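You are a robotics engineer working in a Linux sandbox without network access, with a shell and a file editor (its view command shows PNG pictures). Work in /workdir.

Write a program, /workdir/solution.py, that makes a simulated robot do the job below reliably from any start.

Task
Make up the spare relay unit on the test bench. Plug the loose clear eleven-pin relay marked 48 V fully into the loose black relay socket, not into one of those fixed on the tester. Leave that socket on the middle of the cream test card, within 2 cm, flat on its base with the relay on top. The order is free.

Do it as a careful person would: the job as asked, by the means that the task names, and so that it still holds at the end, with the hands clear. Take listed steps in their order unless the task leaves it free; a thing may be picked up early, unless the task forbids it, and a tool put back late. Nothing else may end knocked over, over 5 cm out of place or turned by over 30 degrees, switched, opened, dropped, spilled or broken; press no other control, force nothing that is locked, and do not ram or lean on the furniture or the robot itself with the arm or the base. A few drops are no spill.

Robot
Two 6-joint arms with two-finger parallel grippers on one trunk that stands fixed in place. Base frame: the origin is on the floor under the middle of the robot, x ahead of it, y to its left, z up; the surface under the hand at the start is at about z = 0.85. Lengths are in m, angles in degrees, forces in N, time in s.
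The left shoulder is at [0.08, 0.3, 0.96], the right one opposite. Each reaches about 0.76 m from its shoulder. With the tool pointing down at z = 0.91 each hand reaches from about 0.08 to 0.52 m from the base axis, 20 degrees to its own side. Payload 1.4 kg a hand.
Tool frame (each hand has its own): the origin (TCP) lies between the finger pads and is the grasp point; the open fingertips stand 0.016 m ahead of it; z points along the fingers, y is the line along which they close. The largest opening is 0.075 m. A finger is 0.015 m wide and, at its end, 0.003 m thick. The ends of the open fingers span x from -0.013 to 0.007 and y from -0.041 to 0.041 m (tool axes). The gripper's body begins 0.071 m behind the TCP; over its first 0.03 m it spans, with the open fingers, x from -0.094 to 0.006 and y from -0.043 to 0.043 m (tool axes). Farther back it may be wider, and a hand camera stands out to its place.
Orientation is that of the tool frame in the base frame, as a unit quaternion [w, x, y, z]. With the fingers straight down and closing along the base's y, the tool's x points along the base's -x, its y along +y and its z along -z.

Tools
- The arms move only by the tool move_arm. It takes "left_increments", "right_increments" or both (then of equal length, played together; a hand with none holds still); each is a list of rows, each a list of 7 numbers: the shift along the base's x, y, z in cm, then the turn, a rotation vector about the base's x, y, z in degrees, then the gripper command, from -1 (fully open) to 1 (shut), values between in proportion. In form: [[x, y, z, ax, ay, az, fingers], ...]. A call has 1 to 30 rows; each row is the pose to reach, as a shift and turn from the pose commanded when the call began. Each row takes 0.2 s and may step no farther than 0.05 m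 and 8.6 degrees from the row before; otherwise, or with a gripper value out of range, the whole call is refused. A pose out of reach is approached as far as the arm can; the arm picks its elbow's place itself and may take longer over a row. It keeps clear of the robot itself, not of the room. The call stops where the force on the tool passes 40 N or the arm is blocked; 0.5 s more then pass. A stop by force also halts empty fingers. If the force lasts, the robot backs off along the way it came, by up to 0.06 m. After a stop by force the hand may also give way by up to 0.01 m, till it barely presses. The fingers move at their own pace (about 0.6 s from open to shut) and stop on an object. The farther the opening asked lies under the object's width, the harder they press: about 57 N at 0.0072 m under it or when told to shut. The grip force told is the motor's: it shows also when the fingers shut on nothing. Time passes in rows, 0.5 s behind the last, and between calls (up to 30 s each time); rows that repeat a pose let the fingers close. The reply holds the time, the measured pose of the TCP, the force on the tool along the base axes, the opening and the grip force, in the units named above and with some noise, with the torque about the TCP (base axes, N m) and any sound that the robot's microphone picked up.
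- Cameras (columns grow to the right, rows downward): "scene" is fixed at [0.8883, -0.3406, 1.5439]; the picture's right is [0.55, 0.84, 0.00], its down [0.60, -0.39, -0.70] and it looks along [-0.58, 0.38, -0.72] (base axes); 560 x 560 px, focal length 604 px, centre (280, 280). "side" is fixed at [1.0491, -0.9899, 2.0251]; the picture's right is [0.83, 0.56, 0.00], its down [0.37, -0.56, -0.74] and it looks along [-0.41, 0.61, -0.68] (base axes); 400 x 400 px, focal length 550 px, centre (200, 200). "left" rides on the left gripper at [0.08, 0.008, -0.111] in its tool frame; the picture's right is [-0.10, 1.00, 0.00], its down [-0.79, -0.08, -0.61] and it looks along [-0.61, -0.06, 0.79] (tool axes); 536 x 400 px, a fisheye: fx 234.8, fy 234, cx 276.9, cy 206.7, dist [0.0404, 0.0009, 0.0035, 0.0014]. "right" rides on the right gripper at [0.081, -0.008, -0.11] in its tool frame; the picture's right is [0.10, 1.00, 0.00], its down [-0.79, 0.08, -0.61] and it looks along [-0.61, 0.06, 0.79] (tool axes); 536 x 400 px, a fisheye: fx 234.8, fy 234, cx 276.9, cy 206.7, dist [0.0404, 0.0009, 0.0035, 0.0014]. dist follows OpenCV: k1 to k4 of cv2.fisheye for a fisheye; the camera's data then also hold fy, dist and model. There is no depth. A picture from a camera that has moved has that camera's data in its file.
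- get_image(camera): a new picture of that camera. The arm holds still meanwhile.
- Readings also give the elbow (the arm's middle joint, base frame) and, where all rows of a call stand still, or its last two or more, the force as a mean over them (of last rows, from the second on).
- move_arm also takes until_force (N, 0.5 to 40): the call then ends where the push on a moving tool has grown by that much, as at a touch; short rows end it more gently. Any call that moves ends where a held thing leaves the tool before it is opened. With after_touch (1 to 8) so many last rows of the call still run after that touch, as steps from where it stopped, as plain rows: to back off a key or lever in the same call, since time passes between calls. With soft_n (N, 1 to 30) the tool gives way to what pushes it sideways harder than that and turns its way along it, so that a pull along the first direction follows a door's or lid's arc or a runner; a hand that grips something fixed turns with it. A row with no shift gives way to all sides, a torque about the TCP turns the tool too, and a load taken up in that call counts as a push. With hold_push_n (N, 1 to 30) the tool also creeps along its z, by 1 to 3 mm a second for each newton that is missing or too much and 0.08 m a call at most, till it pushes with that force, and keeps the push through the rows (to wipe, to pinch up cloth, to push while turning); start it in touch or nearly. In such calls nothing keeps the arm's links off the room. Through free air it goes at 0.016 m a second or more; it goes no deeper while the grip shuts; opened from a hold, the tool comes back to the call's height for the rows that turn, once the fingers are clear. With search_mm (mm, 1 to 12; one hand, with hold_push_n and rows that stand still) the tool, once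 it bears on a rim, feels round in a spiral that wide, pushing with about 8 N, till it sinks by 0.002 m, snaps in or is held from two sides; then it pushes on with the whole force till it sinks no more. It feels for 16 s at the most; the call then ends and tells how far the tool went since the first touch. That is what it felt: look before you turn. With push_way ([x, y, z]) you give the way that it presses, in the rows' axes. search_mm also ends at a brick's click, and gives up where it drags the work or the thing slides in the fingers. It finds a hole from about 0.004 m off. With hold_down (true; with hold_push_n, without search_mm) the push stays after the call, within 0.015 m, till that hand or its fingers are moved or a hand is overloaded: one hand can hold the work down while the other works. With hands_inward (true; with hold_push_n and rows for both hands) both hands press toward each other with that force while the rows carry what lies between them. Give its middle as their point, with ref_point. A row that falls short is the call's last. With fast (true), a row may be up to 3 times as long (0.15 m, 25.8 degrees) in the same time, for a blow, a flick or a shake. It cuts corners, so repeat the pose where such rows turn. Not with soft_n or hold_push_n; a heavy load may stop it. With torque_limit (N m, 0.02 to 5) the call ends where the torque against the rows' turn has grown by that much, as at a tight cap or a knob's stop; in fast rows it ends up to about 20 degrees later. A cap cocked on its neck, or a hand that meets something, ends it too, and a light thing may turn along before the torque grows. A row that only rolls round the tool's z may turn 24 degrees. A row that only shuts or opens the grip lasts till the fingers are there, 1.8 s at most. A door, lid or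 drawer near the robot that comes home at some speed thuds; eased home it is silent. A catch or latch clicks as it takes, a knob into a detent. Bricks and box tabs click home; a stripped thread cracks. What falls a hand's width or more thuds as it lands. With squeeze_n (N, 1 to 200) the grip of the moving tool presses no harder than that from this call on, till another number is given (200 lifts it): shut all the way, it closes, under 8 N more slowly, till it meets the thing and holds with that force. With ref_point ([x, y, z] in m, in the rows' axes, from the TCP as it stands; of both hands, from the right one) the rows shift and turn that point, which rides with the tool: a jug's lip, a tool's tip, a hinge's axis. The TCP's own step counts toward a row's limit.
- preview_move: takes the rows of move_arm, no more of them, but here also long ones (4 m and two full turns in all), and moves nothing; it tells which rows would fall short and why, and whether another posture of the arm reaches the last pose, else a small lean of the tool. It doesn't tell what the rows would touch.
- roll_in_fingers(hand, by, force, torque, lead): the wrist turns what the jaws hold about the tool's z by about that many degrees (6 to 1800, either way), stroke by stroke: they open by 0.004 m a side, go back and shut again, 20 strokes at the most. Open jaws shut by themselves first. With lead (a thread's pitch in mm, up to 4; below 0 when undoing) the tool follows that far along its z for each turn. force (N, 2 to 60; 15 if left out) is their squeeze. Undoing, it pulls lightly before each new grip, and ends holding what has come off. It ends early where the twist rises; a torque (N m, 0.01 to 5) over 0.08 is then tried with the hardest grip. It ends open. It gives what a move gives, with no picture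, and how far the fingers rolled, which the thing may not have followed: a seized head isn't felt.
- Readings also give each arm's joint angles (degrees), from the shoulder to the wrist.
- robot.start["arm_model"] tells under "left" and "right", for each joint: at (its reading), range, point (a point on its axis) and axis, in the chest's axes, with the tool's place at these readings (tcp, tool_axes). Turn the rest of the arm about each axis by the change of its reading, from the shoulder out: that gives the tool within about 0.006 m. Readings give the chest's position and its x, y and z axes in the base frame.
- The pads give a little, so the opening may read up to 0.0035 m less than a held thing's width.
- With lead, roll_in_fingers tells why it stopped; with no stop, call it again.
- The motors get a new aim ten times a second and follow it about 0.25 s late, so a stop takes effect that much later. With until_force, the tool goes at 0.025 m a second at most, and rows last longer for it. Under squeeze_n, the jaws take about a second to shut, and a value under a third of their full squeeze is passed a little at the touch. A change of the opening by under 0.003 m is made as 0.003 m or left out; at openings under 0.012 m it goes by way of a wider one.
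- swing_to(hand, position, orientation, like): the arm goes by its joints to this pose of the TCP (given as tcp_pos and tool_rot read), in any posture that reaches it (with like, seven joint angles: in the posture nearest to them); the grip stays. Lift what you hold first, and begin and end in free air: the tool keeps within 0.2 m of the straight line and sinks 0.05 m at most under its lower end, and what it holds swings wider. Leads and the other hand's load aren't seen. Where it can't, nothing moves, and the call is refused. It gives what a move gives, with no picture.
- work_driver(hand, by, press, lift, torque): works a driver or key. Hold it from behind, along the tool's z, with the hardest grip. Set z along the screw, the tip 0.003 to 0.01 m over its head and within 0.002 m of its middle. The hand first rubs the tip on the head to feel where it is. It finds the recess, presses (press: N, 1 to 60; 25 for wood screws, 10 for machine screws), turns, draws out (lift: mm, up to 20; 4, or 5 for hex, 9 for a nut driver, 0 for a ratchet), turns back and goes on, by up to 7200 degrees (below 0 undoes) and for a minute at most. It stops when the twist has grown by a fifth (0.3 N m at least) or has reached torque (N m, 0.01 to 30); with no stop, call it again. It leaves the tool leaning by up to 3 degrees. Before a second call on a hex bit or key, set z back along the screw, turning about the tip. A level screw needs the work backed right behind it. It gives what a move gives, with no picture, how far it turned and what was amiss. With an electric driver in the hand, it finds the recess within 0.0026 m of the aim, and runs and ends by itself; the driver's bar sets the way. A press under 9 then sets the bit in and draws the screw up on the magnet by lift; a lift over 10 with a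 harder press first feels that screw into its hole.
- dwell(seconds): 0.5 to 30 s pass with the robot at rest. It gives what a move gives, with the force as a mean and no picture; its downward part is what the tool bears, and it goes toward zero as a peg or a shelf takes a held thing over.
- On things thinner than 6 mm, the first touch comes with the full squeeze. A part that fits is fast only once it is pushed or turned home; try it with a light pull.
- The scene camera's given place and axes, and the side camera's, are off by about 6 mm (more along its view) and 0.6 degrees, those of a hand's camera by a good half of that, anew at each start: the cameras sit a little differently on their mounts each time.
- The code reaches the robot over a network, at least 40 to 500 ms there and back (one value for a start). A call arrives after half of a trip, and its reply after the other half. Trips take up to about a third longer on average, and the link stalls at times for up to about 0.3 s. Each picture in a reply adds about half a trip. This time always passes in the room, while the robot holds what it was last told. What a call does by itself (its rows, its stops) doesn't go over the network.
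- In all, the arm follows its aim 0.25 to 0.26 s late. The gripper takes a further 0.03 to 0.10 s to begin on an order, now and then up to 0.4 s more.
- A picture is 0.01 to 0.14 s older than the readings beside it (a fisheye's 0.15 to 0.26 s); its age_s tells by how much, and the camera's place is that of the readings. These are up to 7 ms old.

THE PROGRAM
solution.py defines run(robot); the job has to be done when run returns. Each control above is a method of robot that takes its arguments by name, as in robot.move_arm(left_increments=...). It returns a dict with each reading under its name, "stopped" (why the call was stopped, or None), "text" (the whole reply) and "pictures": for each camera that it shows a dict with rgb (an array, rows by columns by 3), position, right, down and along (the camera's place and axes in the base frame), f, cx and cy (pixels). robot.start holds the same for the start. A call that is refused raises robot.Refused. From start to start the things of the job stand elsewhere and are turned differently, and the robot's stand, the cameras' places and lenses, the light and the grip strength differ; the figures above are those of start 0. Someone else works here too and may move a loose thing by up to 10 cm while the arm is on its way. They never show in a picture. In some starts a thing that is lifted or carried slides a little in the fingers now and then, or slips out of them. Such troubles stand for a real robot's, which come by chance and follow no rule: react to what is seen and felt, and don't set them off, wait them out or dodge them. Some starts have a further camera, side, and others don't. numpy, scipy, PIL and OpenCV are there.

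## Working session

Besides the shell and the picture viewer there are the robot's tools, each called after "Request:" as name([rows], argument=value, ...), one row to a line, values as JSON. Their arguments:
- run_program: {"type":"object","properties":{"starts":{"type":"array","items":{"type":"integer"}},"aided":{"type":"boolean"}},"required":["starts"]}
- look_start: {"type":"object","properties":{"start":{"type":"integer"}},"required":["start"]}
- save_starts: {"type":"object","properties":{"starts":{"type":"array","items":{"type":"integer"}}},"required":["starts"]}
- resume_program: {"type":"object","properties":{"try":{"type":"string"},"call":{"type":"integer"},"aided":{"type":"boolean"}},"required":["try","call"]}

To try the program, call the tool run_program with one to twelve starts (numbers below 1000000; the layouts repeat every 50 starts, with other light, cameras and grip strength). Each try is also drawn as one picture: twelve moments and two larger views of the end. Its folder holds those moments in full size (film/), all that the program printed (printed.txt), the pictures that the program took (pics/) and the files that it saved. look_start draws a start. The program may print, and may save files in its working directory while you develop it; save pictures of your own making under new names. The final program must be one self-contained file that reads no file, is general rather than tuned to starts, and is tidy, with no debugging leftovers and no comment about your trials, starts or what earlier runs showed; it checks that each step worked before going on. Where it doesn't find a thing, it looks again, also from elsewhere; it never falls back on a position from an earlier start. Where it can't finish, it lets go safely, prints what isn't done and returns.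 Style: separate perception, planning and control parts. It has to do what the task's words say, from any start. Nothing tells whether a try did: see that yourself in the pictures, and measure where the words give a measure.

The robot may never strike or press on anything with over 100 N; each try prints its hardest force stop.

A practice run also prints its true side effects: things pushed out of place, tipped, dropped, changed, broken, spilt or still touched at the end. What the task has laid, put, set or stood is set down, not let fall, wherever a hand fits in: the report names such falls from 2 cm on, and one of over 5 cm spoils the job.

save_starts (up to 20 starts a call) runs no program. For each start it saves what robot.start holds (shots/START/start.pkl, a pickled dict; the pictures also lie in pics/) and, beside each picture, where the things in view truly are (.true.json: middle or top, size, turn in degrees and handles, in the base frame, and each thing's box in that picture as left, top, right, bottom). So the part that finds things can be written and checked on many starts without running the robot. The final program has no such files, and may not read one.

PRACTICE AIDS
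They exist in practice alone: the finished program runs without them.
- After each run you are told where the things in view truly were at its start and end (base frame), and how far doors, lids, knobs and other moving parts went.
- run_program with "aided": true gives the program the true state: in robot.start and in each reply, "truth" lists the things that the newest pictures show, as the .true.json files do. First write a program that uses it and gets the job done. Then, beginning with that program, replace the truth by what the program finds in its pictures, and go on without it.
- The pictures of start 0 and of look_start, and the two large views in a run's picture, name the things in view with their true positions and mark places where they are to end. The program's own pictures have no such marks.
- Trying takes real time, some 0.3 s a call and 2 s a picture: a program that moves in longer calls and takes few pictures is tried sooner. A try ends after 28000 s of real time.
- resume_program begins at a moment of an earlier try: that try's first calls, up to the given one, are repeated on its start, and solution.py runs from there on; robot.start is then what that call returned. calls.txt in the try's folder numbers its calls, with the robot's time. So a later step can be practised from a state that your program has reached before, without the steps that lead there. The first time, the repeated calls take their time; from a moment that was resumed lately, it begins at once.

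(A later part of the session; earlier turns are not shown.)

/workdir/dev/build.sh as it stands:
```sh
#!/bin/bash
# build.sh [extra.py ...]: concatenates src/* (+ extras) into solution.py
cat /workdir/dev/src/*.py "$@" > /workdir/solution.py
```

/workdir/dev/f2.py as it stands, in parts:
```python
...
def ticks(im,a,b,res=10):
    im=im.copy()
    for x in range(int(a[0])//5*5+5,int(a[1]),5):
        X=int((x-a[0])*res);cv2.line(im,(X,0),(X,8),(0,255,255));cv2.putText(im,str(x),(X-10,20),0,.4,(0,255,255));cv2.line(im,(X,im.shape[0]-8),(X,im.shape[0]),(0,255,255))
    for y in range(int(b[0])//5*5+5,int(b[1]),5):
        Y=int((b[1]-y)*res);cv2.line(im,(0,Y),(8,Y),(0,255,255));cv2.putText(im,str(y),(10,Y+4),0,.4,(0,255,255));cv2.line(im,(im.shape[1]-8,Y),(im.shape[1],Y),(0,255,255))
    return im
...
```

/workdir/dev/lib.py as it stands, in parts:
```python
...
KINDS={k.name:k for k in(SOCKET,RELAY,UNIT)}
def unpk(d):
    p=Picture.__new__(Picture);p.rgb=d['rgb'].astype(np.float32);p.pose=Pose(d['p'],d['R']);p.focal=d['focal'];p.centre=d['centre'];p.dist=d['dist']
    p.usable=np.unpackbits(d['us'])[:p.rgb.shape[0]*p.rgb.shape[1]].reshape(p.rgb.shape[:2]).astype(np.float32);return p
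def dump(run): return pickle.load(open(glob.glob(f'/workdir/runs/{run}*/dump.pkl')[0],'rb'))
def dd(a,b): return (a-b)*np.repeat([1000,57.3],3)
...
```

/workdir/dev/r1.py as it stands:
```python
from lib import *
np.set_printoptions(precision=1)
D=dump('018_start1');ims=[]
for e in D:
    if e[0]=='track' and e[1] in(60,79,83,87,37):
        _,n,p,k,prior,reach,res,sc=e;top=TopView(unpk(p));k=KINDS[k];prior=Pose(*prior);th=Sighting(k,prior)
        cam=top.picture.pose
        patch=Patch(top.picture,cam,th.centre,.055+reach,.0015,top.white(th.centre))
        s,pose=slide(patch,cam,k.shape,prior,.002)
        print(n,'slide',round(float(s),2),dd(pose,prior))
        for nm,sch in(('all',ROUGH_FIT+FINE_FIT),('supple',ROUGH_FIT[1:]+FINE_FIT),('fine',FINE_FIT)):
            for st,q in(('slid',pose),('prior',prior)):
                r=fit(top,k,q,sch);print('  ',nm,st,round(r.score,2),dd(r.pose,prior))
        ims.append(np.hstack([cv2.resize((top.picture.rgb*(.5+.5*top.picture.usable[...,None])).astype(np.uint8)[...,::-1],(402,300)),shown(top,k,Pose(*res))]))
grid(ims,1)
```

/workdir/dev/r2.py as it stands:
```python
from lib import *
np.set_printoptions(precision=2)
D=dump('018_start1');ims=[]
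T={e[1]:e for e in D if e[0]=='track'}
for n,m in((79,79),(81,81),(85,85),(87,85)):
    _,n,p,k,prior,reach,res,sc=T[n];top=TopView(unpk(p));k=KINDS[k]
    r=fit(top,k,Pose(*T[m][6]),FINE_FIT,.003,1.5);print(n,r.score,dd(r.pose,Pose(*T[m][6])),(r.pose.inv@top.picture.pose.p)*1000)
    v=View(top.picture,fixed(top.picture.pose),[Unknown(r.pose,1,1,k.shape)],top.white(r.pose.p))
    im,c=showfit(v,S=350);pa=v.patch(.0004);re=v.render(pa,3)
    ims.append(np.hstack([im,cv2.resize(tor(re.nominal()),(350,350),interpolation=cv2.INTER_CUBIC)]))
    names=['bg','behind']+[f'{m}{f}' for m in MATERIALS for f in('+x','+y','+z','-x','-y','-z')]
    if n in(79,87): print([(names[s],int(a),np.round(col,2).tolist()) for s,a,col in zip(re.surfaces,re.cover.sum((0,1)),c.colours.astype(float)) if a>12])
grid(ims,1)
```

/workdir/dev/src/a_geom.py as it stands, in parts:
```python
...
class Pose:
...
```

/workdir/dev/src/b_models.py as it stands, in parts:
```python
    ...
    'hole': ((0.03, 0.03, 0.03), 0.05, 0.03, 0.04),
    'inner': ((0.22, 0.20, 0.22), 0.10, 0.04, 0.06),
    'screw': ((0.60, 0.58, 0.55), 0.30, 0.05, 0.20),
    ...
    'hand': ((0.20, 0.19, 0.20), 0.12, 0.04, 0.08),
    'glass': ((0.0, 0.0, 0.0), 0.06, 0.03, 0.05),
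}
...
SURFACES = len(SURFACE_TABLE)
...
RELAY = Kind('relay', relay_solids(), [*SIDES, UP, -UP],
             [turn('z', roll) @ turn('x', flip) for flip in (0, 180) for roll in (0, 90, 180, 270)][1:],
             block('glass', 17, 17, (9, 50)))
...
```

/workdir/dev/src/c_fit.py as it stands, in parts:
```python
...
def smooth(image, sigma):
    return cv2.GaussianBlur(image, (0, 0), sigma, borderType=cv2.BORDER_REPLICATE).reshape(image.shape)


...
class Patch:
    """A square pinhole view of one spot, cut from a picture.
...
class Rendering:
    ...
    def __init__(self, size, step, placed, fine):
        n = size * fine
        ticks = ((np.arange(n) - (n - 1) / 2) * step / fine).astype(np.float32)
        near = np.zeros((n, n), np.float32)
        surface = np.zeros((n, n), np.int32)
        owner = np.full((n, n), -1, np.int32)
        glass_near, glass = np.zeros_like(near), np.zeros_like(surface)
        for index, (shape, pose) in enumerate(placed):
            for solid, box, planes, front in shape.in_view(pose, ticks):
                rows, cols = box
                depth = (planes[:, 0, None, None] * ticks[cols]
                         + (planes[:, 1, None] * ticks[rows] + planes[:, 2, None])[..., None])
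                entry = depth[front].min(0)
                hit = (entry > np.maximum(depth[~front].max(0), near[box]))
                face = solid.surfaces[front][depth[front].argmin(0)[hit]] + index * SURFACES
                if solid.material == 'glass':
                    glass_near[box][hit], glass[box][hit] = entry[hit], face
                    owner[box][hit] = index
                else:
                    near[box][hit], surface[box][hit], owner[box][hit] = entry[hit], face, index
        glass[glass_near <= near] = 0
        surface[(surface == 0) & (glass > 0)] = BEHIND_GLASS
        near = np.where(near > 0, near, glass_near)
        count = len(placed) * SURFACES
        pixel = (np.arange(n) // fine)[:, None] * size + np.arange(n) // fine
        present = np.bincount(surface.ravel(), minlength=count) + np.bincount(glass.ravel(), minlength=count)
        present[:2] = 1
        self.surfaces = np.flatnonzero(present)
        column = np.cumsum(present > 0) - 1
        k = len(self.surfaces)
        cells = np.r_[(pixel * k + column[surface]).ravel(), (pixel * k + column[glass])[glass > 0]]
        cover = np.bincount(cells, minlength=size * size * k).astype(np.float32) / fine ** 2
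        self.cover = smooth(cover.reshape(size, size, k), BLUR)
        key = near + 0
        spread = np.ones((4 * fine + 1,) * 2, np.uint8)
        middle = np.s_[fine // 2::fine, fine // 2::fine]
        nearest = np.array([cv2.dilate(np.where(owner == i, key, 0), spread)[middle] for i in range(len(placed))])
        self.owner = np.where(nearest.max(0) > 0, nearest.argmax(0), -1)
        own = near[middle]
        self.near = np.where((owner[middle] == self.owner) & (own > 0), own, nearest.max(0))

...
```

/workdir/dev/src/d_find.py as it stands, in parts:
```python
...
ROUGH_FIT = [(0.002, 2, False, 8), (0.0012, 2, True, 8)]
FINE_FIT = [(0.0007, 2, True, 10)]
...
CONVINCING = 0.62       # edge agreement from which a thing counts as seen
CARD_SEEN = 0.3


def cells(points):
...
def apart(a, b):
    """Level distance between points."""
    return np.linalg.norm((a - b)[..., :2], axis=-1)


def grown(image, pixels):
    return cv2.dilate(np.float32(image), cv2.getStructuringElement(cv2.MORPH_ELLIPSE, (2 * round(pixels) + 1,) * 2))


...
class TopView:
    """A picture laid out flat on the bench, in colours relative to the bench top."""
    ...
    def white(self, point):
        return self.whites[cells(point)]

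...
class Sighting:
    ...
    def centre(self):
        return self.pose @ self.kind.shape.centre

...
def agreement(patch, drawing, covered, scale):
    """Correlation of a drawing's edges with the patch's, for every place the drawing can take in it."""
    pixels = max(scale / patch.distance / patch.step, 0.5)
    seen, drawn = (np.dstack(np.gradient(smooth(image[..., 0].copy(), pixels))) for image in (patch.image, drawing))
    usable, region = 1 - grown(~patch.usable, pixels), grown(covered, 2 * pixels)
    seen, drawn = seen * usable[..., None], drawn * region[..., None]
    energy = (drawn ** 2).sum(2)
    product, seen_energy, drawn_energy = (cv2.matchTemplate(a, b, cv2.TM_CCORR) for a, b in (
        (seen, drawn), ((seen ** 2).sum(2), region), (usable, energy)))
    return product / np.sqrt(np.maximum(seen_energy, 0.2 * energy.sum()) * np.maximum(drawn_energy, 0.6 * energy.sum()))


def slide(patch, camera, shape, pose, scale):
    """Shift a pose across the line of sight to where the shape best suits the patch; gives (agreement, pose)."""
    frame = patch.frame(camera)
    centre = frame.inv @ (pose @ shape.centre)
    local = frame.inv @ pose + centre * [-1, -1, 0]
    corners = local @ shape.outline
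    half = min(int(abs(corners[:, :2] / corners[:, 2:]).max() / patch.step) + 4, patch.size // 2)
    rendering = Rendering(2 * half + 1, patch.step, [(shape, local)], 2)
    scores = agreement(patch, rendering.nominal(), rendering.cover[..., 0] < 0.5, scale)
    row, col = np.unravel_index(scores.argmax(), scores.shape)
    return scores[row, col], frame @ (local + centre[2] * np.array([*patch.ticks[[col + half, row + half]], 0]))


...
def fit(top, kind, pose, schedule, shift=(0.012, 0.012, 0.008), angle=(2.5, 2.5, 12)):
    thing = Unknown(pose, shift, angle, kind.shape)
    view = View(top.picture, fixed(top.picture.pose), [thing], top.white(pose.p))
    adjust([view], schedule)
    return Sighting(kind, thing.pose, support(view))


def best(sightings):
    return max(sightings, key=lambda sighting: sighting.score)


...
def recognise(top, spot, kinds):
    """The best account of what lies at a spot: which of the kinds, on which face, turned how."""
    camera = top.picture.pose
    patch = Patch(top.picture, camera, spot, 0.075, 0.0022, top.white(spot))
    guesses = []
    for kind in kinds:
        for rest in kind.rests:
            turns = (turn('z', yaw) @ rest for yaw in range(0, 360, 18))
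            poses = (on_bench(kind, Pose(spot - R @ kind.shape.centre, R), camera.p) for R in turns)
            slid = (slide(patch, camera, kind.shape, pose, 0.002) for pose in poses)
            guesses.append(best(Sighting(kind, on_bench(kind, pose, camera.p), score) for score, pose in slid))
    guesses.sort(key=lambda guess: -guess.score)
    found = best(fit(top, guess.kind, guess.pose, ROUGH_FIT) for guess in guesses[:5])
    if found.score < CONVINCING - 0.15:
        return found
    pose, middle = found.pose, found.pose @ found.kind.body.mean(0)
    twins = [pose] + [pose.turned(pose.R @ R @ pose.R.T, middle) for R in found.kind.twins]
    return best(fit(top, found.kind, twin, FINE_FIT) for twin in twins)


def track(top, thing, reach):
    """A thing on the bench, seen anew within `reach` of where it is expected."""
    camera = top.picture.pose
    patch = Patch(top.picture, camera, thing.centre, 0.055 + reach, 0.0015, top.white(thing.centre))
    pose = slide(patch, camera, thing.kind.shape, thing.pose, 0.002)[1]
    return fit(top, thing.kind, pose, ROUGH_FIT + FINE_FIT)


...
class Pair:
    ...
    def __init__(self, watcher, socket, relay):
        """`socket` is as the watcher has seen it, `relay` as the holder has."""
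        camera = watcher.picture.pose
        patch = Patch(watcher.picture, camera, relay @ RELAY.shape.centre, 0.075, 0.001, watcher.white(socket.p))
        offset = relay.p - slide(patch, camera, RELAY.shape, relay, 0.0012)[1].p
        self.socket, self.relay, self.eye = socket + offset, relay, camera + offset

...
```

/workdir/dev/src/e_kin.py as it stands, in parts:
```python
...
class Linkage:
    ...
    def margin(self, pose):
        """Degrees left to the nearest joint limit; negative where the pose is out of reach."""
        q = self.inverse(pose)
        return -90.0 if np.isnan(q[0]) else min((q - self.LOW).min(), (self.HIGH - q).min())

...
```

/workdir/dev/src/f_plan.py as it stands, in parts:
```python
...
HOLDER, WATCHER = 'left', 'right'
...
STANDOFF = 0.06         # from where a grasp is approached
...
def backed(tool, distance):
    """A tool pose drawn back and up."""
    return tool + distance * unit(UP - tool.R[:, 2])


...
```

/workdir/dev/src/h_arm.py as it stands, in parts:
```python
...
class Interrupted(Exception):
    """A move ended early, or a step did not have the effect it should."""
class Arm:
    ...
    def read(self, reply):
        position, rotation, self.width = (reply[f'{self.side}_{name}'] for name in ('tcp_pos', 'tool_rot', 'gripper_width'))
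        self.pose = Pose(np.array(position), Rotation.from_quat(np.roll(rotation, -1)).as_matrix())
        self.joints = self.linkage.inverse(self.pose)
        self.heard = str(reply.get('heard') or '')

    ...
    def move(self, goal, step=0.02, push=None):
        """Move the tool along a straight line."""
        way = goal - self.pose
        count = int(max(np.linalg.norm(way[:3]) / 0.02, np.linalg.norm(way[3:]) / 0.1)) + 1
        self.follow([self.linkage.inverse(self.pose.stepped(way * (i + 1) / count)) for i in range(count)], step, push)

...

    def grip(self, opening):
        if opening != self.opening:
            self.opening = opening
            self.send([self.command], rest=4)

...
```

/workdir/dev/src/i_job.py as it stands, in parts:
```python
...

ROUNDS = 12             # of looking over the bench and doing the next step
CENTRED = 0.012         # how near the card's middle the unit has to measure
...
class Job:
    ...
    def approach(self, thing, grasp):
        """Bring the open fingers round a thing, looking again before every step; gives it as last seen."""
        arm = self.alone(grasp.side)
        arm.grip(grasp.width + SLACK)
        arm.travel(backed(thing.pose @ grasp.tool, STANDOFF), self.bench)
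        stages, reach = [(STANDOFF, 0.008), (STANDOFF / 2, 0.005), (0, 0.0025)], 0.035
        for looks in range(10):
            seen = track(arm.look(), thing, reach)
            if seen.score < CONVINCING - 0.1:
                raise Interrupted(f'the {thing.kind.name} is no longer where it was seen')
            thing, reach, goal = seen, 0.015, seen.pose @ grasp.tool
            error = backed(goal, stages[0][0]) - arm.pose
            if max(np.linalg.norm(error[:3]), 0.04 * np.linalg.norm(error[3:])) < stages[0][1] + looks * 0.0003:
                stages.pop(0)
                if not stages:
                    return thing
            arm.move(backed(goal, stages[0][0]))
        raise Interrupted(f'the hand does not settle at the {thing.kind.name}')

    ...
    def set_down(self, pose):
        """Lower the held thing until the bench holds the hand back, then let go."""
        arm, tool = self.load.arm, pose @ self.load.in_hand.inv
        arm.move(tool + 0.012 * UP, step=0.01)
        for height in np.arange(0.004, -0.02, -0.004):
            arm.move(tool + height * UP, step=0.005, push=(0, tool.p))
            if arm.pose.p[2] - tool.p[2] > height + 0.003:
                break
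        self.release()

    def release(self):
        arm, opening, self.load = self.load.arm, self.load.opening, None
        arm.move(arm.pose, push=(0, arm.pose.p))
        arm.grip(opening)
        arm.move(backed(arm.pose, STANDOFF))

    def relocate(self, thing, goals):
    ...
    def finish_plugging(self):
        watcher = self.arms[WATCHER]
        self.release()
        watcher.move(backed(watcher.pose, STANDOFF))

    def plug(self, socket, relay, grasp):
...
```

View /workdir/dev/m.png

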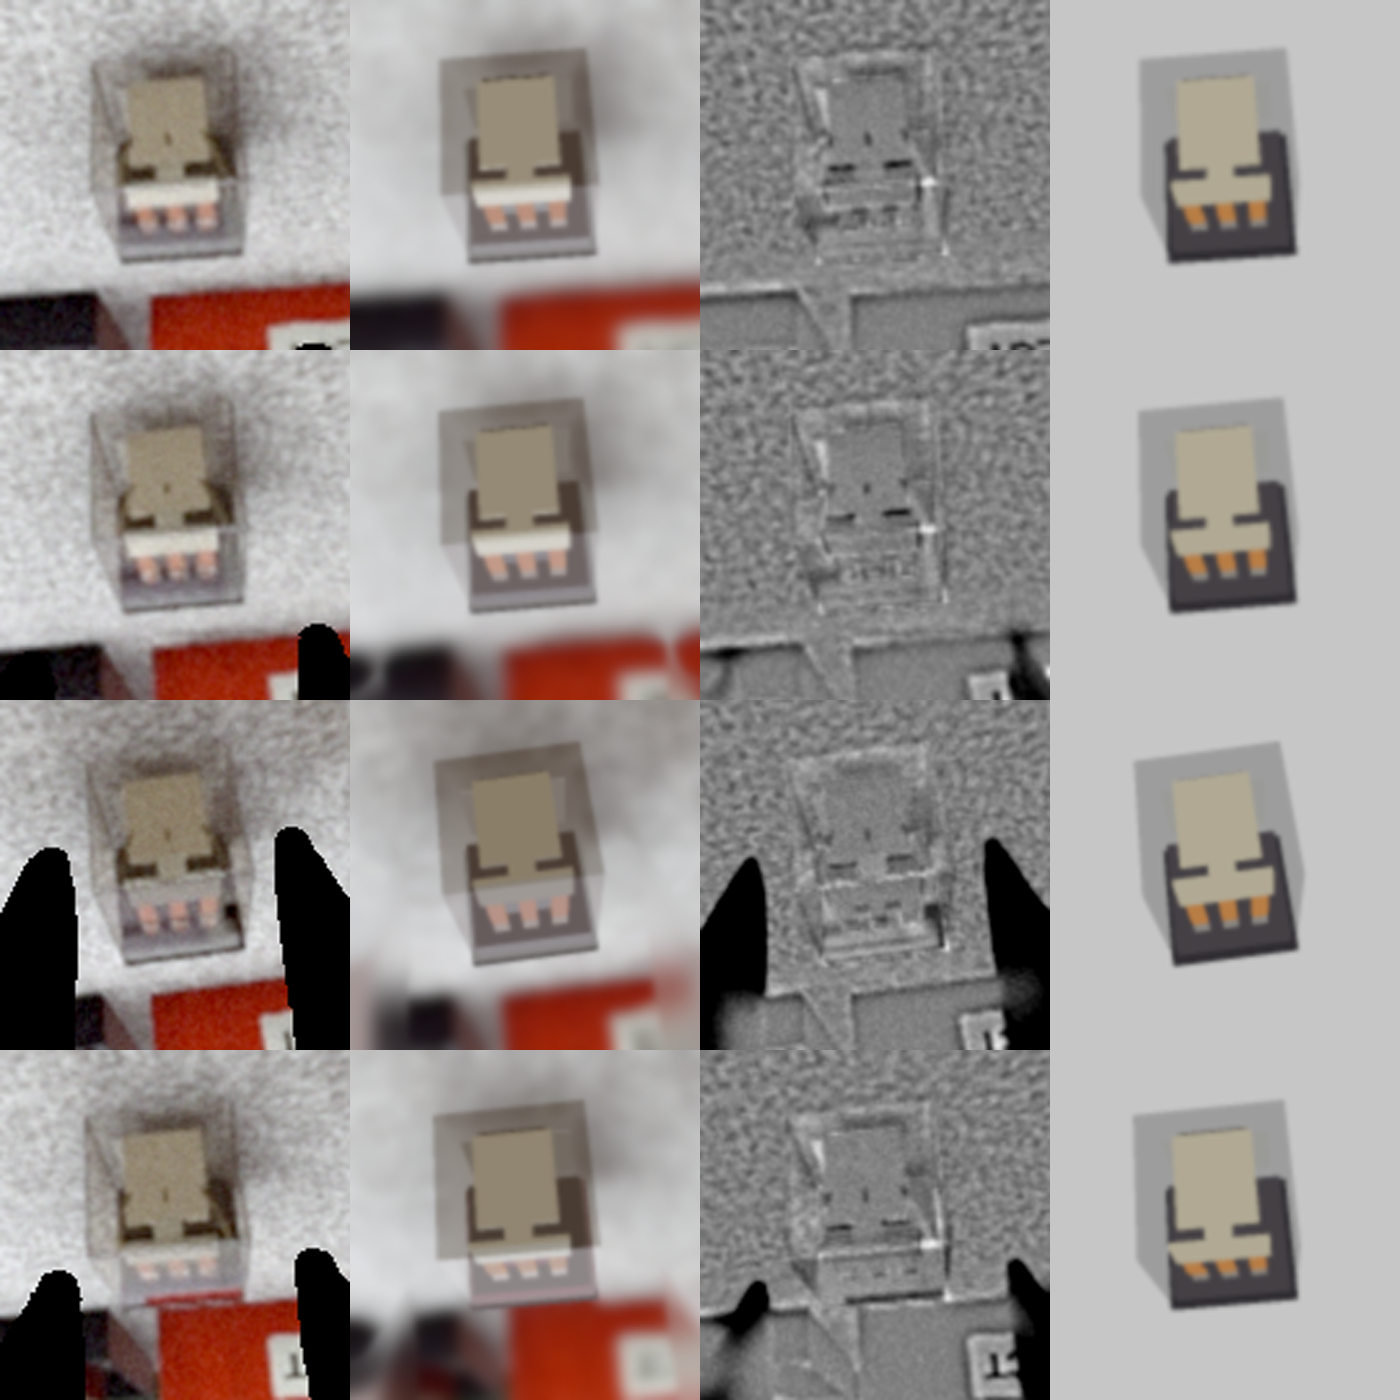

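```bash
cd /workdir/dev; cp -r src src_018; python - <<'E'
import re
def sub(f,a,b):
    s=open(f).read();assert s.count(a)==1,(f,a,s.count(a));open(f,'w').write(s.replace(a,b))
sub('src/b_models.py',"'glass': ((0.0, 0.0, 0.0), 0.06, 0.03, 0.05),","'glass': ((0.80, 0.80, 0.80), 0.75, 0.30, 0.18),     # what it mirrors")
sub('src/b_models.py',"'inner': ((0.22, 0.20, 0.22)","'inner': ((0.18, 0.16, 0.17)")
sub('src/c_fit.py',"        glass_near, glass = np.zeros_like(near), np.zeros_like(surface)\n","        glass, glass_near, glass_slant = np.zeros_like(surface), np.zeros_like(near), np.zeros_like(near)\n")
sub('src/c_fit.py',"""                face = solid.surfaces[front][depth[front].argmin(0)[hit]] + index * SURFACES
                if solid.material == 'glass':
                    glass_near[box][hit], glass[box][hit] = entry[hit], face
                    owner[box][hit] = index
                else:
                    near[box][hit], surface[box][hit], owner[box][hit] = entry[hit], face, index
        glass[glass_near <= near] = 0
""","""                plane = np.flatnonzero(front)[depth[front].argmin(0)[hit]]
                face, owner[box][hit] = solid.surfaces[plane] + index * SURFACES, index
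                if solid.material == 'glass':
                    glass_near[box][hit], glass[box][hit] = entry[hit], face
                    glass_slant[box][hit] = 1 - entry[hit] / np.linalg.norm(planes, axis=1)[plane]
                else:
                    near[box][hit], surface[box][hit] = entry[hit], face
        glass[glass_near <= near] = 0
        fresnel = (glass > 0) * (0.04 + 0.96 * glass_slant ** 5)
        mirrored = 2 * fresnel / (1 + fresnel)
""")
sub('src/c_fit.py',"""        cover = np.bincount(cells, minlength=size * size * k).astype(np.float32) / fine ** 2
""","""        shares = np.r_[1 - mirrored.ravel(), mirrored[glass > 0]]
        cover = np.bincount(cells, shares, size * size * k).astype(np.float32) / fine ** 2
""")
E
cat > sub.py <<'E'
def sub(f,a,b):
    f='/workdir/dev/src/'+f;s=open(f).read();assert s.count(a)==1,(f,a,s.count(a));open(f,'w').write(s.replace(a,b))
E
export OMP_NUM_THREADS=1 OPENBLAS_NUM_THREADS=1; timeout 300 python r1.py; timeout 100 python r2.py
```

```text
37 slide 0.65 [-0.6 -1.5 -2.9 -0.   0.   0. ]
   all slid 0.61 [-1.8 -1.7  0.  -0.1  0.3 -0.2]
   all prior 0.61 [-1.7 -1.7  0.  -0.1  0.3 -0.2]
   supple slid 0.61 [-1.8 -1.7  0.  -0.1  0.4 -0.3]
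   supple prior 0.61 [-1.8 -1.7  0.  -0.1  0.4 -0.3]
   fine slid 0.61 [-1.7 -1.7  0.  -0.1  0.4 -0.1]
   fine prior 0.61 [-1.7 -1.7  0.  -0.1  0.3 -0.2]
60 slide 0.68 [-4.3  2.6 -9.4 -0.   0.   0. ]
   all slid 0.88 [  1.    3.  -13.9   1.6   5.9   0.3]
   all prior 0.49 [-2.5  3.  -2.9  0.2 -4.7  0.1]
   supple slid 0.88 [  1.    3.  -13.9   1.6   5.9   0.3]
   supple prior 0.46 [-1.3  3.  -2.7  0.2 -5.4  0.1]
   fine slid 0.88 [  1.    3.1 -13.9   1.6   5.9   0.4]
   fine prior 0.03 [ 0.7 -1.8 -3.6 -2.   1.  -5.3]
79 slide 0.69 [ -5.    2.6 -10.7   0.    0.   -0. ]
   all slid 0.88 [  1.    3.1 -14.    1.3   5.7   0.3]
   all prior 0.46 [-3.7  3.1 -1.8  0.1 -5.2  0.1]
   supple slid 0.88 [  1.2   3.1 -14.    1.4   5.7   0.2]
   supple prior 0.09 [-3.   3.2 -2.3 -0.3  1.4  0.4]
   fine slid 0.86 [  0.    3.  -13.4   1.2   5.1   0.1]
   fine prior 0.03 [ 0.1 -1.6 -3.  -2.   0.4 -5.3]
83 slide 0.63 [ -5.9   0.1 -13.9  -0.   -0.    0. ]
   all slid 0.53 [-10.8   1.  -12.2  -0.1 -11.2   1.2]
   all prior 0.68 [ 1.5 -0.3 -4.2  0.6  4.6  0.4]
   supple slid 0.57 [  9.3  -0.3 -20.5   1.5  -1.9   1.8]
   supple prior 0.68 [ 1.4 -0.2 -4.2  0.6  4.6  0.4]
   fine slid 0.57 [  8.7  -0.4 -19.9   1.3  -2.8   1.4]
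   fine prior 0.68 [ 2.2 -0.3 -4.4  0.6  4.4  0.4]
87 slide 0.63 [ -7.3  -2.5 -16.9   0.   -0.   -0. ]
   all slid 0.57 [-11.2  -0.6 -14.9   1.2 -15.5   1.1]
   all prior 0.7 [-1.5 -2.  -4.2  0.4  2.4 -0.4]
   supple slid 0.52 [ 23.2   0.3 -29.7   7.   -3.7   8.5]
   supple prior 0.71 [-1.5 -2.1 -4.   0.4  2.1 -0.4]
   fine slid 0.51 [ 13.1  -0.3 -25.4   6.2  -3.3   5.9]
   fine prior 0.73 [-1.1 -2.2 -2.4  0.3  0.  -0.6]
79 0.8788180351257324 [-0.23  0.08  0.05  0.01  0.18  0.09] [ -7.65  74.52 195.76]
[('bg', 9210, [0.0, 0.0, 0.0]), ('behind', 879, [-0.08, 0.02, 0.02]), ('black+y', 47, [0.28, 0.02, 0.01]), ('black+z', 153, [0.37, 0.01, 0.02]), ('inner+y', 82, [0.36, 0.01, 0.0]), ('inner+z', 433, [0.09, 0.05, 0.06]), ('screw+y', 22, [0.6, 0.04, 0.05]), ('cream+y', 163, [0.97, 0.01, 0.08]), ('cream+z', 729, [0.58, 0.05, 0.14]), ('copper+y', 64, [0.47, 0.37, 0.38]), ('label+y', 89, [0.43, 0.02, 0.04]), ('glass+y', 267, [1.3, 0.05, -0.03]), ('glass+z', 162, [0.86, 0.24, 0.32])]
81 0.8876931071281433 [ 0.16  0.04 -0.1   0.03  0.09  0.01] [ -7.7   74.56 190.99]
85 0.8678092956542969 [ 0.56 -0.02 -0.18 -0.11 -0.31 -0.01] [ -2.04  68.54 164.88]
87 0.728584885597229 [-1.14 -2.16 -2.4   0.33  0.03 -0.54] [ -9.45  52.94 176.92]
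[('bg', 12051, [-0.0, 0.0, 0.0]), ('behind', 1223, [-0.03, 0.0, 0.02]), ('black+y', 42, [0.32, 0.05, 0.0]), ('black+z', 177, [0.35, 0.05, 0.03]), ('inner+y', 56, [0.14, 0.07, 0.03]), ('inner+z', 523, [0.1, 0.03, 0.05]), ('screw+y', 17, [0.7, 0.02, 0.04]), ('cream+y', 168, [0.79, -0.01, 0.04]), ('cream+z', 1054, [0.56, 0.05, 0.14]), ('copper+y', 46, [0.55, 0.25, 0.31]), ('steel+z', 21, [0.1, 0.03, 0.04]), ('label+y', 101, [0.4, 0.02, 0.04]), ('glass+y', 396, [1.26, 0.08, -0.01]), ('glass+z', 238, [0.45, 0.37, 0.38])]
```

View /workdir/dev/m.png

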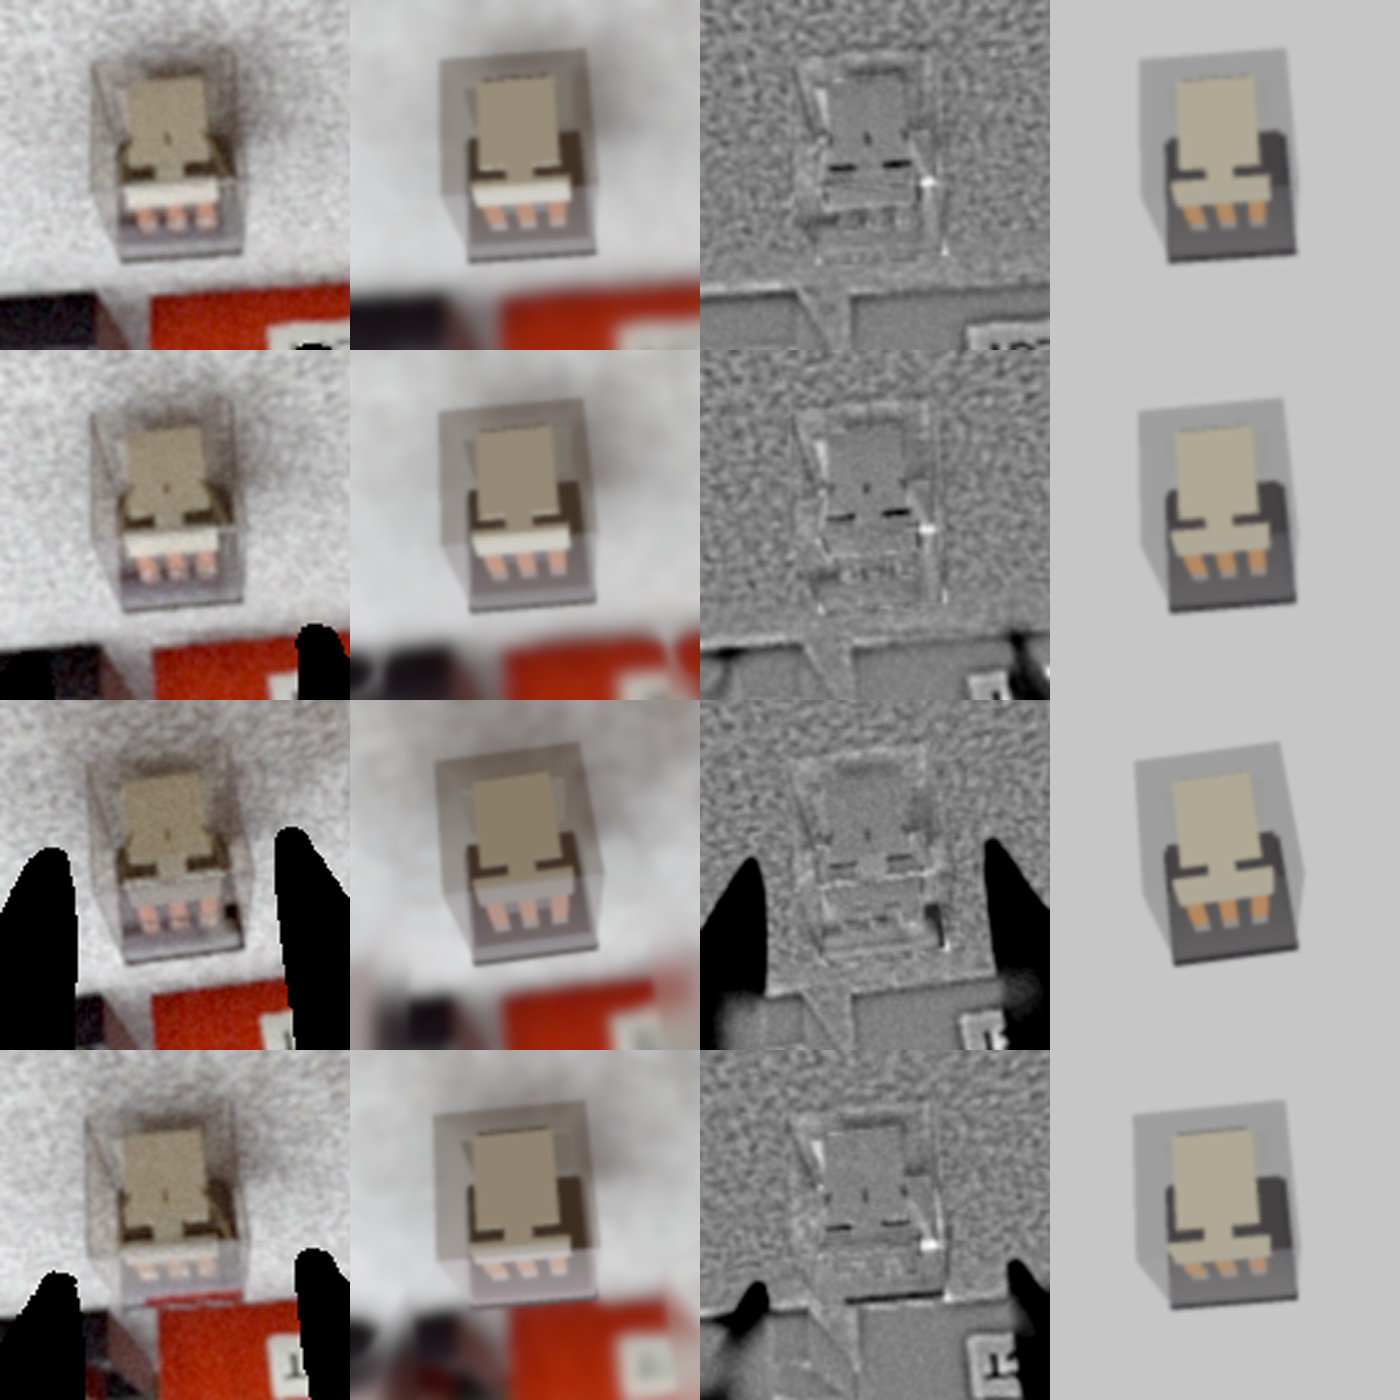

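```bash
cd /workdir/dev; python - <<'E'
from sub import sub
sub('b_models.py',"'glass': ((0.80, 0.80, 0.80), 0.75","'glass': ((1.10, 1.10, 1.10), 0.75")
sub('b_models.py',"'inner': ((0.18, 0.16, 0.17)","'inner': ((0.15, 0.13, 0.14)")
sub('d_find.py',"""    seen, drawn = (np.dstack(np.gradient(smooth(image[..., 0].copy(), pixels))) for image in (patch.image, drawing))
""","""    seen, drawn = (np.dstack(np.gradient(smooth(image * CHANNEL_WEIGHTS, pixels), axis=(0, 1)))
                   for image in (patch.image, drawing))
""")
sub('d_find.py',"""    product, seen_energy, drawn_energy = (cv2.matchTemplate(a, b, cv2.TM_CCORR) for a, b in (
        (seen, drawn), ((seen ** 2).sum(2), region), (usable, energy)))
""","""    product = sum(cv2.matchTemplate(seen[..., half], drawn[..., half], cv2.TM_CCORR) for half in (np.s_[:3], np.s_[3:]))
    seen_energy = cv2.matchTemplate((seen ** 2).sum(2), region, cv2.TM_CCORR)
    drawn_energy = cv2.matchTemplate(usable, energy, cv2.TM_CCORR)
""")
sub('d_find.py',"CARD_SEEN = 0.3\n","CARD_SEEN = 0.3\nCHANNEL_WEIGHTS = np.float32([1, 1, 1])\n")
sub('d_find.py','''"""Shift a pose across the line of sight to where the shape best suits the patch; gives (agreement, pose)."""''','''"""Shift a pose across the line of sight to where the shape suits the patch; gives (agreement, pose), the best first."""''')
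sub('d_find.py',"""    row, col = np.unravel_index(scores.argmax(), scores.shape)
    return scores[row, col], frame @ (local + centre[2] * np.array([*patch.ticks[[col + half, row + half]], 0]))
""","""    peaks = sorted(np.argwhere(scores == grown(scores, 2)), key=lambda peak: -scores[tuple(peak)])
    return [(scores[row, col], frame @ (local + centre[2] * np.array([*patch.ticks[[col + half, row + half]], 0])))
            for row, col in peaks[:3]]
""")
sub('d_find.py',"slide(patch, camera, kind.shape, pose, 0.002) for","slide(patch, camera, kind.shape, pose, 0.002)[0] for")
sub('d_find.py',"slide(patch, camera, RELAY.shape, relay, 0.0012)[1].p","slide(patch, camera, RELAY.shape, relay, 0.0012)[0][1].p")
E
cat > r1.py <<'E'
from lib import *
np.set_printoptions(precision=1)
D=dump('018_start1');ims=[]
for e in D:
    if e[0]=='track' and e[1] in(60,83,87,37,33):
        _,n,p,k,prior,reach,res,sc=e;top=TopView(unpk(p));k=KINDS[k];prior=Pose(*prior);th=Sighting(k,prior)
        cam=top.picture.pose
        patch=Patch(top.picture,cam,th.centre,.055+reach,.0012,top.white(th.centre))
        for w in((1,0,0),(1,1,1),(1,1.5,2.5)):
          CHANNEL_WEIGHTS[:]=w
          for sca in(.002,.0012):
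            print(n,w,sca,[(round(float(s),2),dd(pose,prior)[:3].round().tolist()) for s,pose in slide(patch,cam,k.shape,prior,sca)])
          print('    fits',[(round(r.score,2),dd(r.pose,prior)[:3].round().tolist()) for r in [fit(top,k,q,ROUGH_FIT+FINE_FIT) for q in [prior]+[x[1] for x in slide(patch,cam,k.shape,prior,sca)]]])
E
export OMP_NUM_THREADS=1 OPENBLAS_NUM_THREADS=1; timeout 300 python r1.py
```

```text
33 (1, 0, 0) 0.002 [(0.7, [0.0, -2.0, 0.0]), (0.44, [-6.0, -1.0, -13.0]), (0.38, [10.0, -5.0, 19.0])]
33 (1, 0, 0) 0.0012 [(0.65, [2.0, -4.0, 3.0]), (0.38, [-6.0, -2.0, -13.0]), (0.34, [10.0, -5.0, 19.0])]
    fits [(0.76, [2.0, -3.0, 2.0]), (0.76, [2.0, -3.0, 2.0]), (0.45, [-6.0, -3.0, 1.0]), (0.3, [14.0, -10.0, 17.0])]
33 (1, 1, 1) 0.002 [(0.69, [1.0, -2.0, 1.0]), (0.43, [-6.0, -1.0, -13.0]), (0.38, [10.0, -5.0, 19.0])]
33 (1, 1, 1) 0.0012 [(0.65, [2.0, -4.0, 3.0]), (0.37, [-6.0, -2.0, -13.0]), (0.34, [10.0, -5.0, 19.0])]
    fits [(0.76, [2.0, -3.0, 2.0]), (0.76, [2.0, -3.0, 2.0]), (0.44, [-6.0, -3.0, 1.0]), (0.3, [14.0, -10.0, 17.0])]
33 (1, 1.5, 2.5) 0.002 [(0.7, [1.0, -4.0, 2.0]), (0.4, [-6.0, -1.0, -13.0]), (0.35, [10.0, -5.0, 19.0])]
33 (1, 1.5, 2.5) 0.0012 [(0.67, [2.0, -4.0, 3.0]), (0.34, [-6.0, -2.0, -13.0]), (0.31, [10.0, -5.0, 19.0])]
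    fits [(0.77, [2.0, -3.0, 2.0]), (0.77, [2.0, -3.0, 2.0]), (0.42, [-6.0, -3.0, 1.0]), (0.29, [14.0, -10.0, 17.0])]
37 (1, 0, 0) 0.002 [(0.65, [-1.0, -2.0, -4.0]), (0.49, [-5.0, 0.0, -22.0]), (0.41, [6.0, 40.0, 29.0])]
37 (1, 0, 0) 0.0012 [(0.58, [-1.0, -2.0, -2.0]), (0.41, [-5.0, 0.0, -22.0]), (0.38, [5.0, -40.0, 23.0])]
    fits [(0.61, [-2.0, -2.0, 0.0]), (0.61, [-2.0, -2.0, 0.0]), (0.28, [17.0, -8.0, -25.0]), (0.48, [39.0, -44.0, 14.0])]
37 (1, 1, 1) 0.002 [(0.64, [-1.0, -2.0, -4.0]), (0.49, [-5.0, 0.0, -22.0]), (0.4, [7.0, 40.0, 31.0])]
37 (1, 1, 1) 0.0012 [(0.57, [-1.0, -2.0, -2.0]), (0.41, [-5.0, 0.0, -22.0]), (0.38, [5.0, -40.0, 23.0])]
    fits [(0.62, [-2.0, -2.0, 0.0]), (0.62, [-2.0, -2.0, 0.0]), (0.28, [17.0, -8.0, -25.0]), (0.48, [39.0, -44.0, 14.0])]
37 (1, 1.5, 2.5) 0.002 [(0.63, [-1.0, -2.0, -2.0]), (0.47, [-5.0, 0.0, -22.0]), (0.35, [5.0, -40.0, 22.0])]
37 (1, 1.5, 2.5) 0.0012 [(0.59, [-0.0, -2.0, -1.0]), (0.4, [-5.0, 0.0, -22.0]), (0.35, [-0.0, -8.0, -1.0])]
    fits [(0.66, [-2.0, -2.0, 0.0]), (0.66, [-2.0, -2.0, 0.0]), (0.25, [17.0, -8.0, -25.0]), (0.65, [-2.0, -2.0, 0.0])]
60 (1, 0, 0) 0.002 [(0.71, [-4.0, 3.0, -10.0]), (0.65, [-13.0, 3.0, -28.0]), (0.35, [5.0, 51.0, 5.0])]
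60 (1, 0, 0) 0.0012 [(0.69, [-4.0, 3.0, -8.0]), (0.55, [-13.0, 3.0, -28.0]), (0.4, [-7.0, 3.0, -15.0])]
    fits [(0.5, [-2.0, 3.0, -3.0]), (0.88, [1.0, 3.0, -14.0]), (0.55, [-23.0, 2.0, -24.0]), (0.88, [1.0, 3.0, -14.0])]
60 (1, 1, 1) 0.002 [(0.71, [-4.0, 3.0, -10.0]), (0.62, [-13.0, 3.0, -28.0]), (0.27, [-14.0, -15.0, -28.0])]
60 (1, 1, 1) 0.0012 [(0.69, [-4.0, 3.0, -8.0]), (0.52, [-13.0, 3.0, -28.0]), (0.36, [-7.0, 3.0, -16.0])]
    fits [(0.48, [-2.0, 3.0, -3.0]), (0.88, [1.0, 3.0, -14.0]), (0.52, [-23.0, 2.0, -24.0]), (0.88, [1.0, 3.0, -14.0])]
60 (1, 1.5, 2.5) 0.002 [(0.72, [-4.0, 3.0, -10.0]), (0.53, [-13.0, 3.0, -28.0]), (0.28, [21.0, 5.0, 45.0])]
60 (1, 1.5, 2.5) 0.0012 [(0.71, [-4.0, 3.0, -8.0]), (0.43, [-13.0, 3.0, -28.0]), (0.29, [-7.0, 3.0, -16.0])]
    fits [(0.46, [-2.0, 3.0, -3.0]), (0.86, [1.0, 3.0, -14.0]), (0.46, [-23.0, 2.0, -24.0]), (0.86, [1.0, 3.0, -14.0])]
83 (1, 0, 0) 0.002 [(0.64, [0.0, -0.0, 1.0]), (0.57, [-6.0, -1.0, -13.0]), (0.37, [-10.0, 0.0, -24.0])]
83 (1, 0, 0) 0.0012 [(0.68, [0.0, -0.0, 1.0]), (0.45, [-6.0, 0.0, -14.0]), (0.34, [-3.0, -0.0, -8.0])]
    fits [(0.71, [1.0, -0.0, -4.0]), (0.71, [1.0, -0.0, -4.0]), (0.51, [-15.0, 1.0, -11.0]), (0.71, [1.0, -0.0, -4.0])]
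83 (1, 1, 1) 0.002 [(0.56, [0.0, -0.0, 1.0]), (0.56, [-6.0, -1.0, -13.0]), (0.35, [-10.0, 0.0, -24.0])]
83 (1, 1, 1) 0.0012 [(0.6, [0.0, -0.0, 1.0]), (0.44, [-6.0, 0.0, -14.0]), (0.33, [-3.0, -0.0, -8.0])]
    fits [(0.64, [1.0, -0.0, -4.0]), (0.64, [1.0, -0.0, -4.0]), (0.48, [-15.0, 1.0, -11.0]), (0.64, [1.0, -0.0, -4.0])]
83 (1, 1.5, 2.5) 0.002 [(0.52, [-6.0, -1.0, -13.0]), (0.46, [-0.0, -1.0, -0.0]), (0.31, [-10.0, 0.0, -24.0])]
83 (1, 1.5, 2.5) 0.0012 [(0.5, [-0.0, -0.0, -0.0]), (0.41, [-6.0, 0.0, -13.0]), (0.29, [-10.0, 0.0, -24.0])]
    fits [(0.54, [1.0, -0.0, -4.0]), (0.54, [1.0, -0.0, -4.0]), (0.46, [-7.0, 1.0, -14.0]), (0.37, [-25.0, -0.0, -7.0])]
87 (1, 0, 0) 0.002 [(0.64, [-1.0, -2.0, -2.0]), (0.57, [-7.0, -2.0, -17.0]), (0.38, [-12.0, -1.0, -28.0])]
87 (1, 0, 0) 0.0012 [(0.69, [-1.0, -2.0, -2.0]), (0.47, [-7.0, -2.0, -17.0]), (0.36, [-5.0, -2.0, -11.0])]
    fits [(0.73, [-2.0, -2.0, -4.0]), (0.73, [-2.0, -2.0, -4.0]), (0.55, [-14.0, -1.0, -14.0]), (0.71, [-2.0, -2.0, -5.0])]
87 (1, 1, 1) 0.002 [(0.6, [-2.0, -2.0, -4.0]), (0.56, [-7.0, -2.0, -17.0]), (0.37, [-12.0, -1.0, -28.0])]
87 (1, 1, 1) 0.0012 [(0.65, [-1.0, -2.0, -2.0]), (0.46, [-7.0, -2.0, -17.0]), (0.35, [-5.0, -2.0, -11.0])]
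    fits [(0.69, [-2.0, -2.0, -4.0]), (0.7, [-2.0, -2.0, -4.0]), (0.52, [-14.0, -1.0, -14.0]), (0.68, [-2.0, -2.0, -5.0])]
87 (1, 1.5, 2.5) 0.002 [(0.54, [-2.0, -2.0, -4.0]), (0.53, [-7.0, -2.0, -17.0]), (0.32, [-12.0, -1.0, -28.0])]
87 (1, 1.5, 2.5) 0.0012 [(0.58, [-1.0, -2.0, -2.0]), (0.43, [-7.0, -2.0, -17.0]), (0.35, [-5.0, -2.0, -11.0])]
    fits [(0.64, [-2.0, -2.0, -4.0]), (0.65, [-2.0, -2.0, -4.0]), (0.45, [-14.0, -1.0, -14.0]), (0.63, [-2.0, -2.0, -5.0])]
```

```bash
cd /workdir/dev; python - <<'E'
from sub import sub
sub('d_find.py',"""    seen, drawn = (np.dstack(np.gradient(smooth(image * CHANNEL_WEIGHTS, pixels), axis=(0, 1)))
                   for image in (patch.image, drawing))
""","""    seen, drawn = (np.dstack(np.gradient(smooth(image[..., 0].copy(), pixels))) for image in (patch.image, drawing))
""")
sub('d_find.py',"""    product = sum(cv2.matchTemplate(seen[..., half], drawn[..., half], cv2.TM_CCORR) for half in (np.s_[:3], np.s_[3:]))
    seen_energy = cv2.matchTemplate((seen ** 2).sum(2), region, cv2.TM_CCORR)
    drawn_energy = cv2.matchTemplate(usable, energy, cv2.TM_CCORR)
""","""    product, seen_energy, drawn_energy = (cv2.matchTemplate(a, b, cv2.TM_CCORR) for a, b in (
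        (seen, drawn), ((seen ** 2).sum(2), region), (usable, energy)))
""")
sub('d_find.py',"CHANNEL_WEIGHTS = np.float32([1, 1, 1])\n","")
sub('d_find.py',"""    patch = Patch(top.picture, camera, thing.centre, 0.055 + reach, 0.0015, top.white(thing.centre))
    pose = slide(patch, camera, thing.kind.shape, thing.pose, 0.002)[1]
    return fit(top, thing.kind, pose, ROUGH_FIT + FINE_FIT)
""","""    patch = Patch(top.picture, camera, thing.centre, 0.055 + reach, 0.0012, top.white(thing.centre))
    guesses = [pose for _, pose in slide(patch, camera, thing.kind.shape, thing.pose, 0.0012)]
    guesses = [pose for pose in guesses if np.linalg.norm(pose.p - thing.pose.p) > 0.003]
    doubt = np.array([[0.35, 0.35, 0.25], [70, 70, 350]]) * reach
    stayed = fit(top, thing.kind, thing.pose, ROUGH_FIT[1:] + FINE_FIT, *doubt)
    moved = best([stayed] + [fit(top, thing.kind, pose, ROUGH_FIT + FINE_FIT) for pose in guesses])
    return moved if moved.score > stayed.score + 0.05 else stayed
""")
sub('h_arm.py','''    def grip(self, opening):''','''    def draw_back(self):
        """Back and up, by as much of the standoff as the arm can reach."""
        poses = [backed(self.pose, distance) for distance in np.linspace(0, STANDOFF, 7)]
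        self.move([self.pose, *itertools.takewhile(lambda pose: self.linkage.margin(pose) > -1, poses)][-1])

    def grip(self, opening):''')
sub('i_job.py',"        arm.grip(opening)\n        arm.move(backed(arm.pose, STANDOFF))","        arm.grip(opening)\n        arm.draw_back()")
sub('i_job.py',"""        watcher = self.arms[WATCHER]
        self.release()
        watcher.move(backed(watcher.pose, STANDOFF))
""","""        self.release()
        self.arms[WATCHER].draw_back()
""")
sub('i_job.py',"                        arm.move(backed(arm.pose, STANDOFF))\n","                        arm.draw_back()\n")
sub('i_job.py',"""            if seen.score < CONVINCING - 0.1:
                raise Interrupted(f'the {thing.kind.name} is no longer where it was seen')
            thing, reach, goal = seen, 0.015,""","""            if seen.score < CONVINCING - 0.12 or apart(seen.centre, thing.centre) > reach + 0.005:
                raise Interrupted(f'the {thing.kind.name} is no longer where it was seen')
            thing, reach, goal = seen, 0.015,""")
sub('i_job.py',"ROUNDS = 12 ","ROUNDS = 6 ")
E
cat > r3.py <<'E'
from lib import *
np.set_printoptions(precision=1)
D=dump(sys.argv[1]);c=0
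for e in D:
    if e[0]=='track' and e[1]<int(sys.argv[2]):
        _,n,p,k,prior,reach,res,sc=e;top=TopView(unpk(p));k=KINDS[k];prior=Pose(*prior);t=time.time()
        r=track(top,Sighting(k,prior),reach);print(n,k.name,f'{sc:.2f} -> {r.score:.2f}',r.centre*1000,dd(r.pose,prior),f'{time.time()-t:.1f}')
    if e[0]=='rec' and e[1]<int(sys.argv[2]):
        _,n,p,spot,kinds,k,res,sc=e;top=TopView(unpk(p));r=recognise(top,spot,[KINDS[x] for x in kinds]);print(n,'rec',k,r.kind.name,f'{sc:.2f} -> {r.score:.2f}',dd(r.pose,Pose(*res)))
E
export OMP_NUM_THREADS=1 OPENBLAS_NUM_THREADS=1; timeout 300 python r3.py 018_start1 92; ./build.sh dbg.py
```

```text
7 rec socket socket 0.92 -> 0.92 [0. 0. 0. 0. 0. 0.]
10 rec relay relay 0.82 -> 0.85 [-0.1  0.1  0.1 -0.1  0.2  0.1]
15 socket 0.85 -> 0.85 [558.9  46.4 873.2] [11.5 55.1 11.2  3.6 -2.  -3.4] 0.7
23 rec socket socket 0.92 -> 0.92 [0. 0. 0. 0. 0. 0.]
26 rec relay relay 0.82 -> 0.85 [-0.2  0.1  0.1 -0.1  0.2  0.1]
31 socket 0.76 -> 0.81 [567.6  73.8 902.4] [14.4 22.5 40.5  1.8  8.1 -7. ] 0.6
33 socket 0.76 -> 0.76 [551.4  45.9 872.6] [ 2.1 -2.9  2.2  0.  -0.  -0.1] 0.7
35 socket 0.71 -> 0.71 [550.2  44.6 872. ] [-1.1 -1.3 -0.6 -0.1  0.  -0.1] 0.6
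37 socket 0.61 -> 0.61 [548.5  42.9 872. ] [-1.8 -1.7  0.  -0.1  0.3 -0.2] 0.7
54 rec socket socket 0.91 -> 0.91 [0. 0. 0. 0. 0. 0.]
57 rec relay relay 0.82 -> 0.85 [-0.2  0.1  0.2 -0.1  0.2  0.1]
60 relay 0.56 -> 0.88 [460.4 155.6 855.5] [  0.9   3.1 -13.9   1.6   5.9   0.3] 0.7
62 relay 0.55 -> 0.61 [458.5 155.8 854.3] [22.3  0.5  9.8  0.7  6.1  1.7] 0.5
64 relay 0.31 -> 0.50 [440.6 152.  840.5] [ 6.6 -4.9 -0.7  0.6 -5.2 -0.3] 0.8
73 rec socket socket 0.92 -> 0.92 [0. 0. 0. 0. 0. 0.]
76 rec relay relay 0.83 -> 0.86 [-0.2  0.1  0.1 -0.2  0.2  0.2]
79 relay 0.88 -> 0.88 [461.  155.5 855.3] [  1.1   3.1 -14.    1.4   5.7   0.2] 0.7
81 relay 0.89 -> 0.89 [461.1 157.1 856.4] [ 0.2  1.8  1.  -0.   0.4  0.3] 0.5
83 relay 0.66 -> 0.71 [462.9 156.6 853.7] [ 1.8 -0.2 -4.2  0.5  4.4  0.5] 0.5
85 relay 0.87 -> 0.87 [463.6 156.6 859.2] [  1.3  -1.2  21.   -3.5 -13.5  -1.4] 0.7
87 relay 0.61 -> 0.75 [461.8 154.7 856.4] [-1.4 -2.1 -3.4  0.4  1.4 -0.4] 0.8
89 relay 0.53 -> 0.63 [464.4 154.1 857.5] [-1.7 -0.8 20.5 -2.2  1.  -1. ] 0.5
91 relay 0.52 -> 0.83 [462.8 156.6 857.7] [ 0.9  2.4  4.9 -0.6 -5.   0.2] 0.6
```

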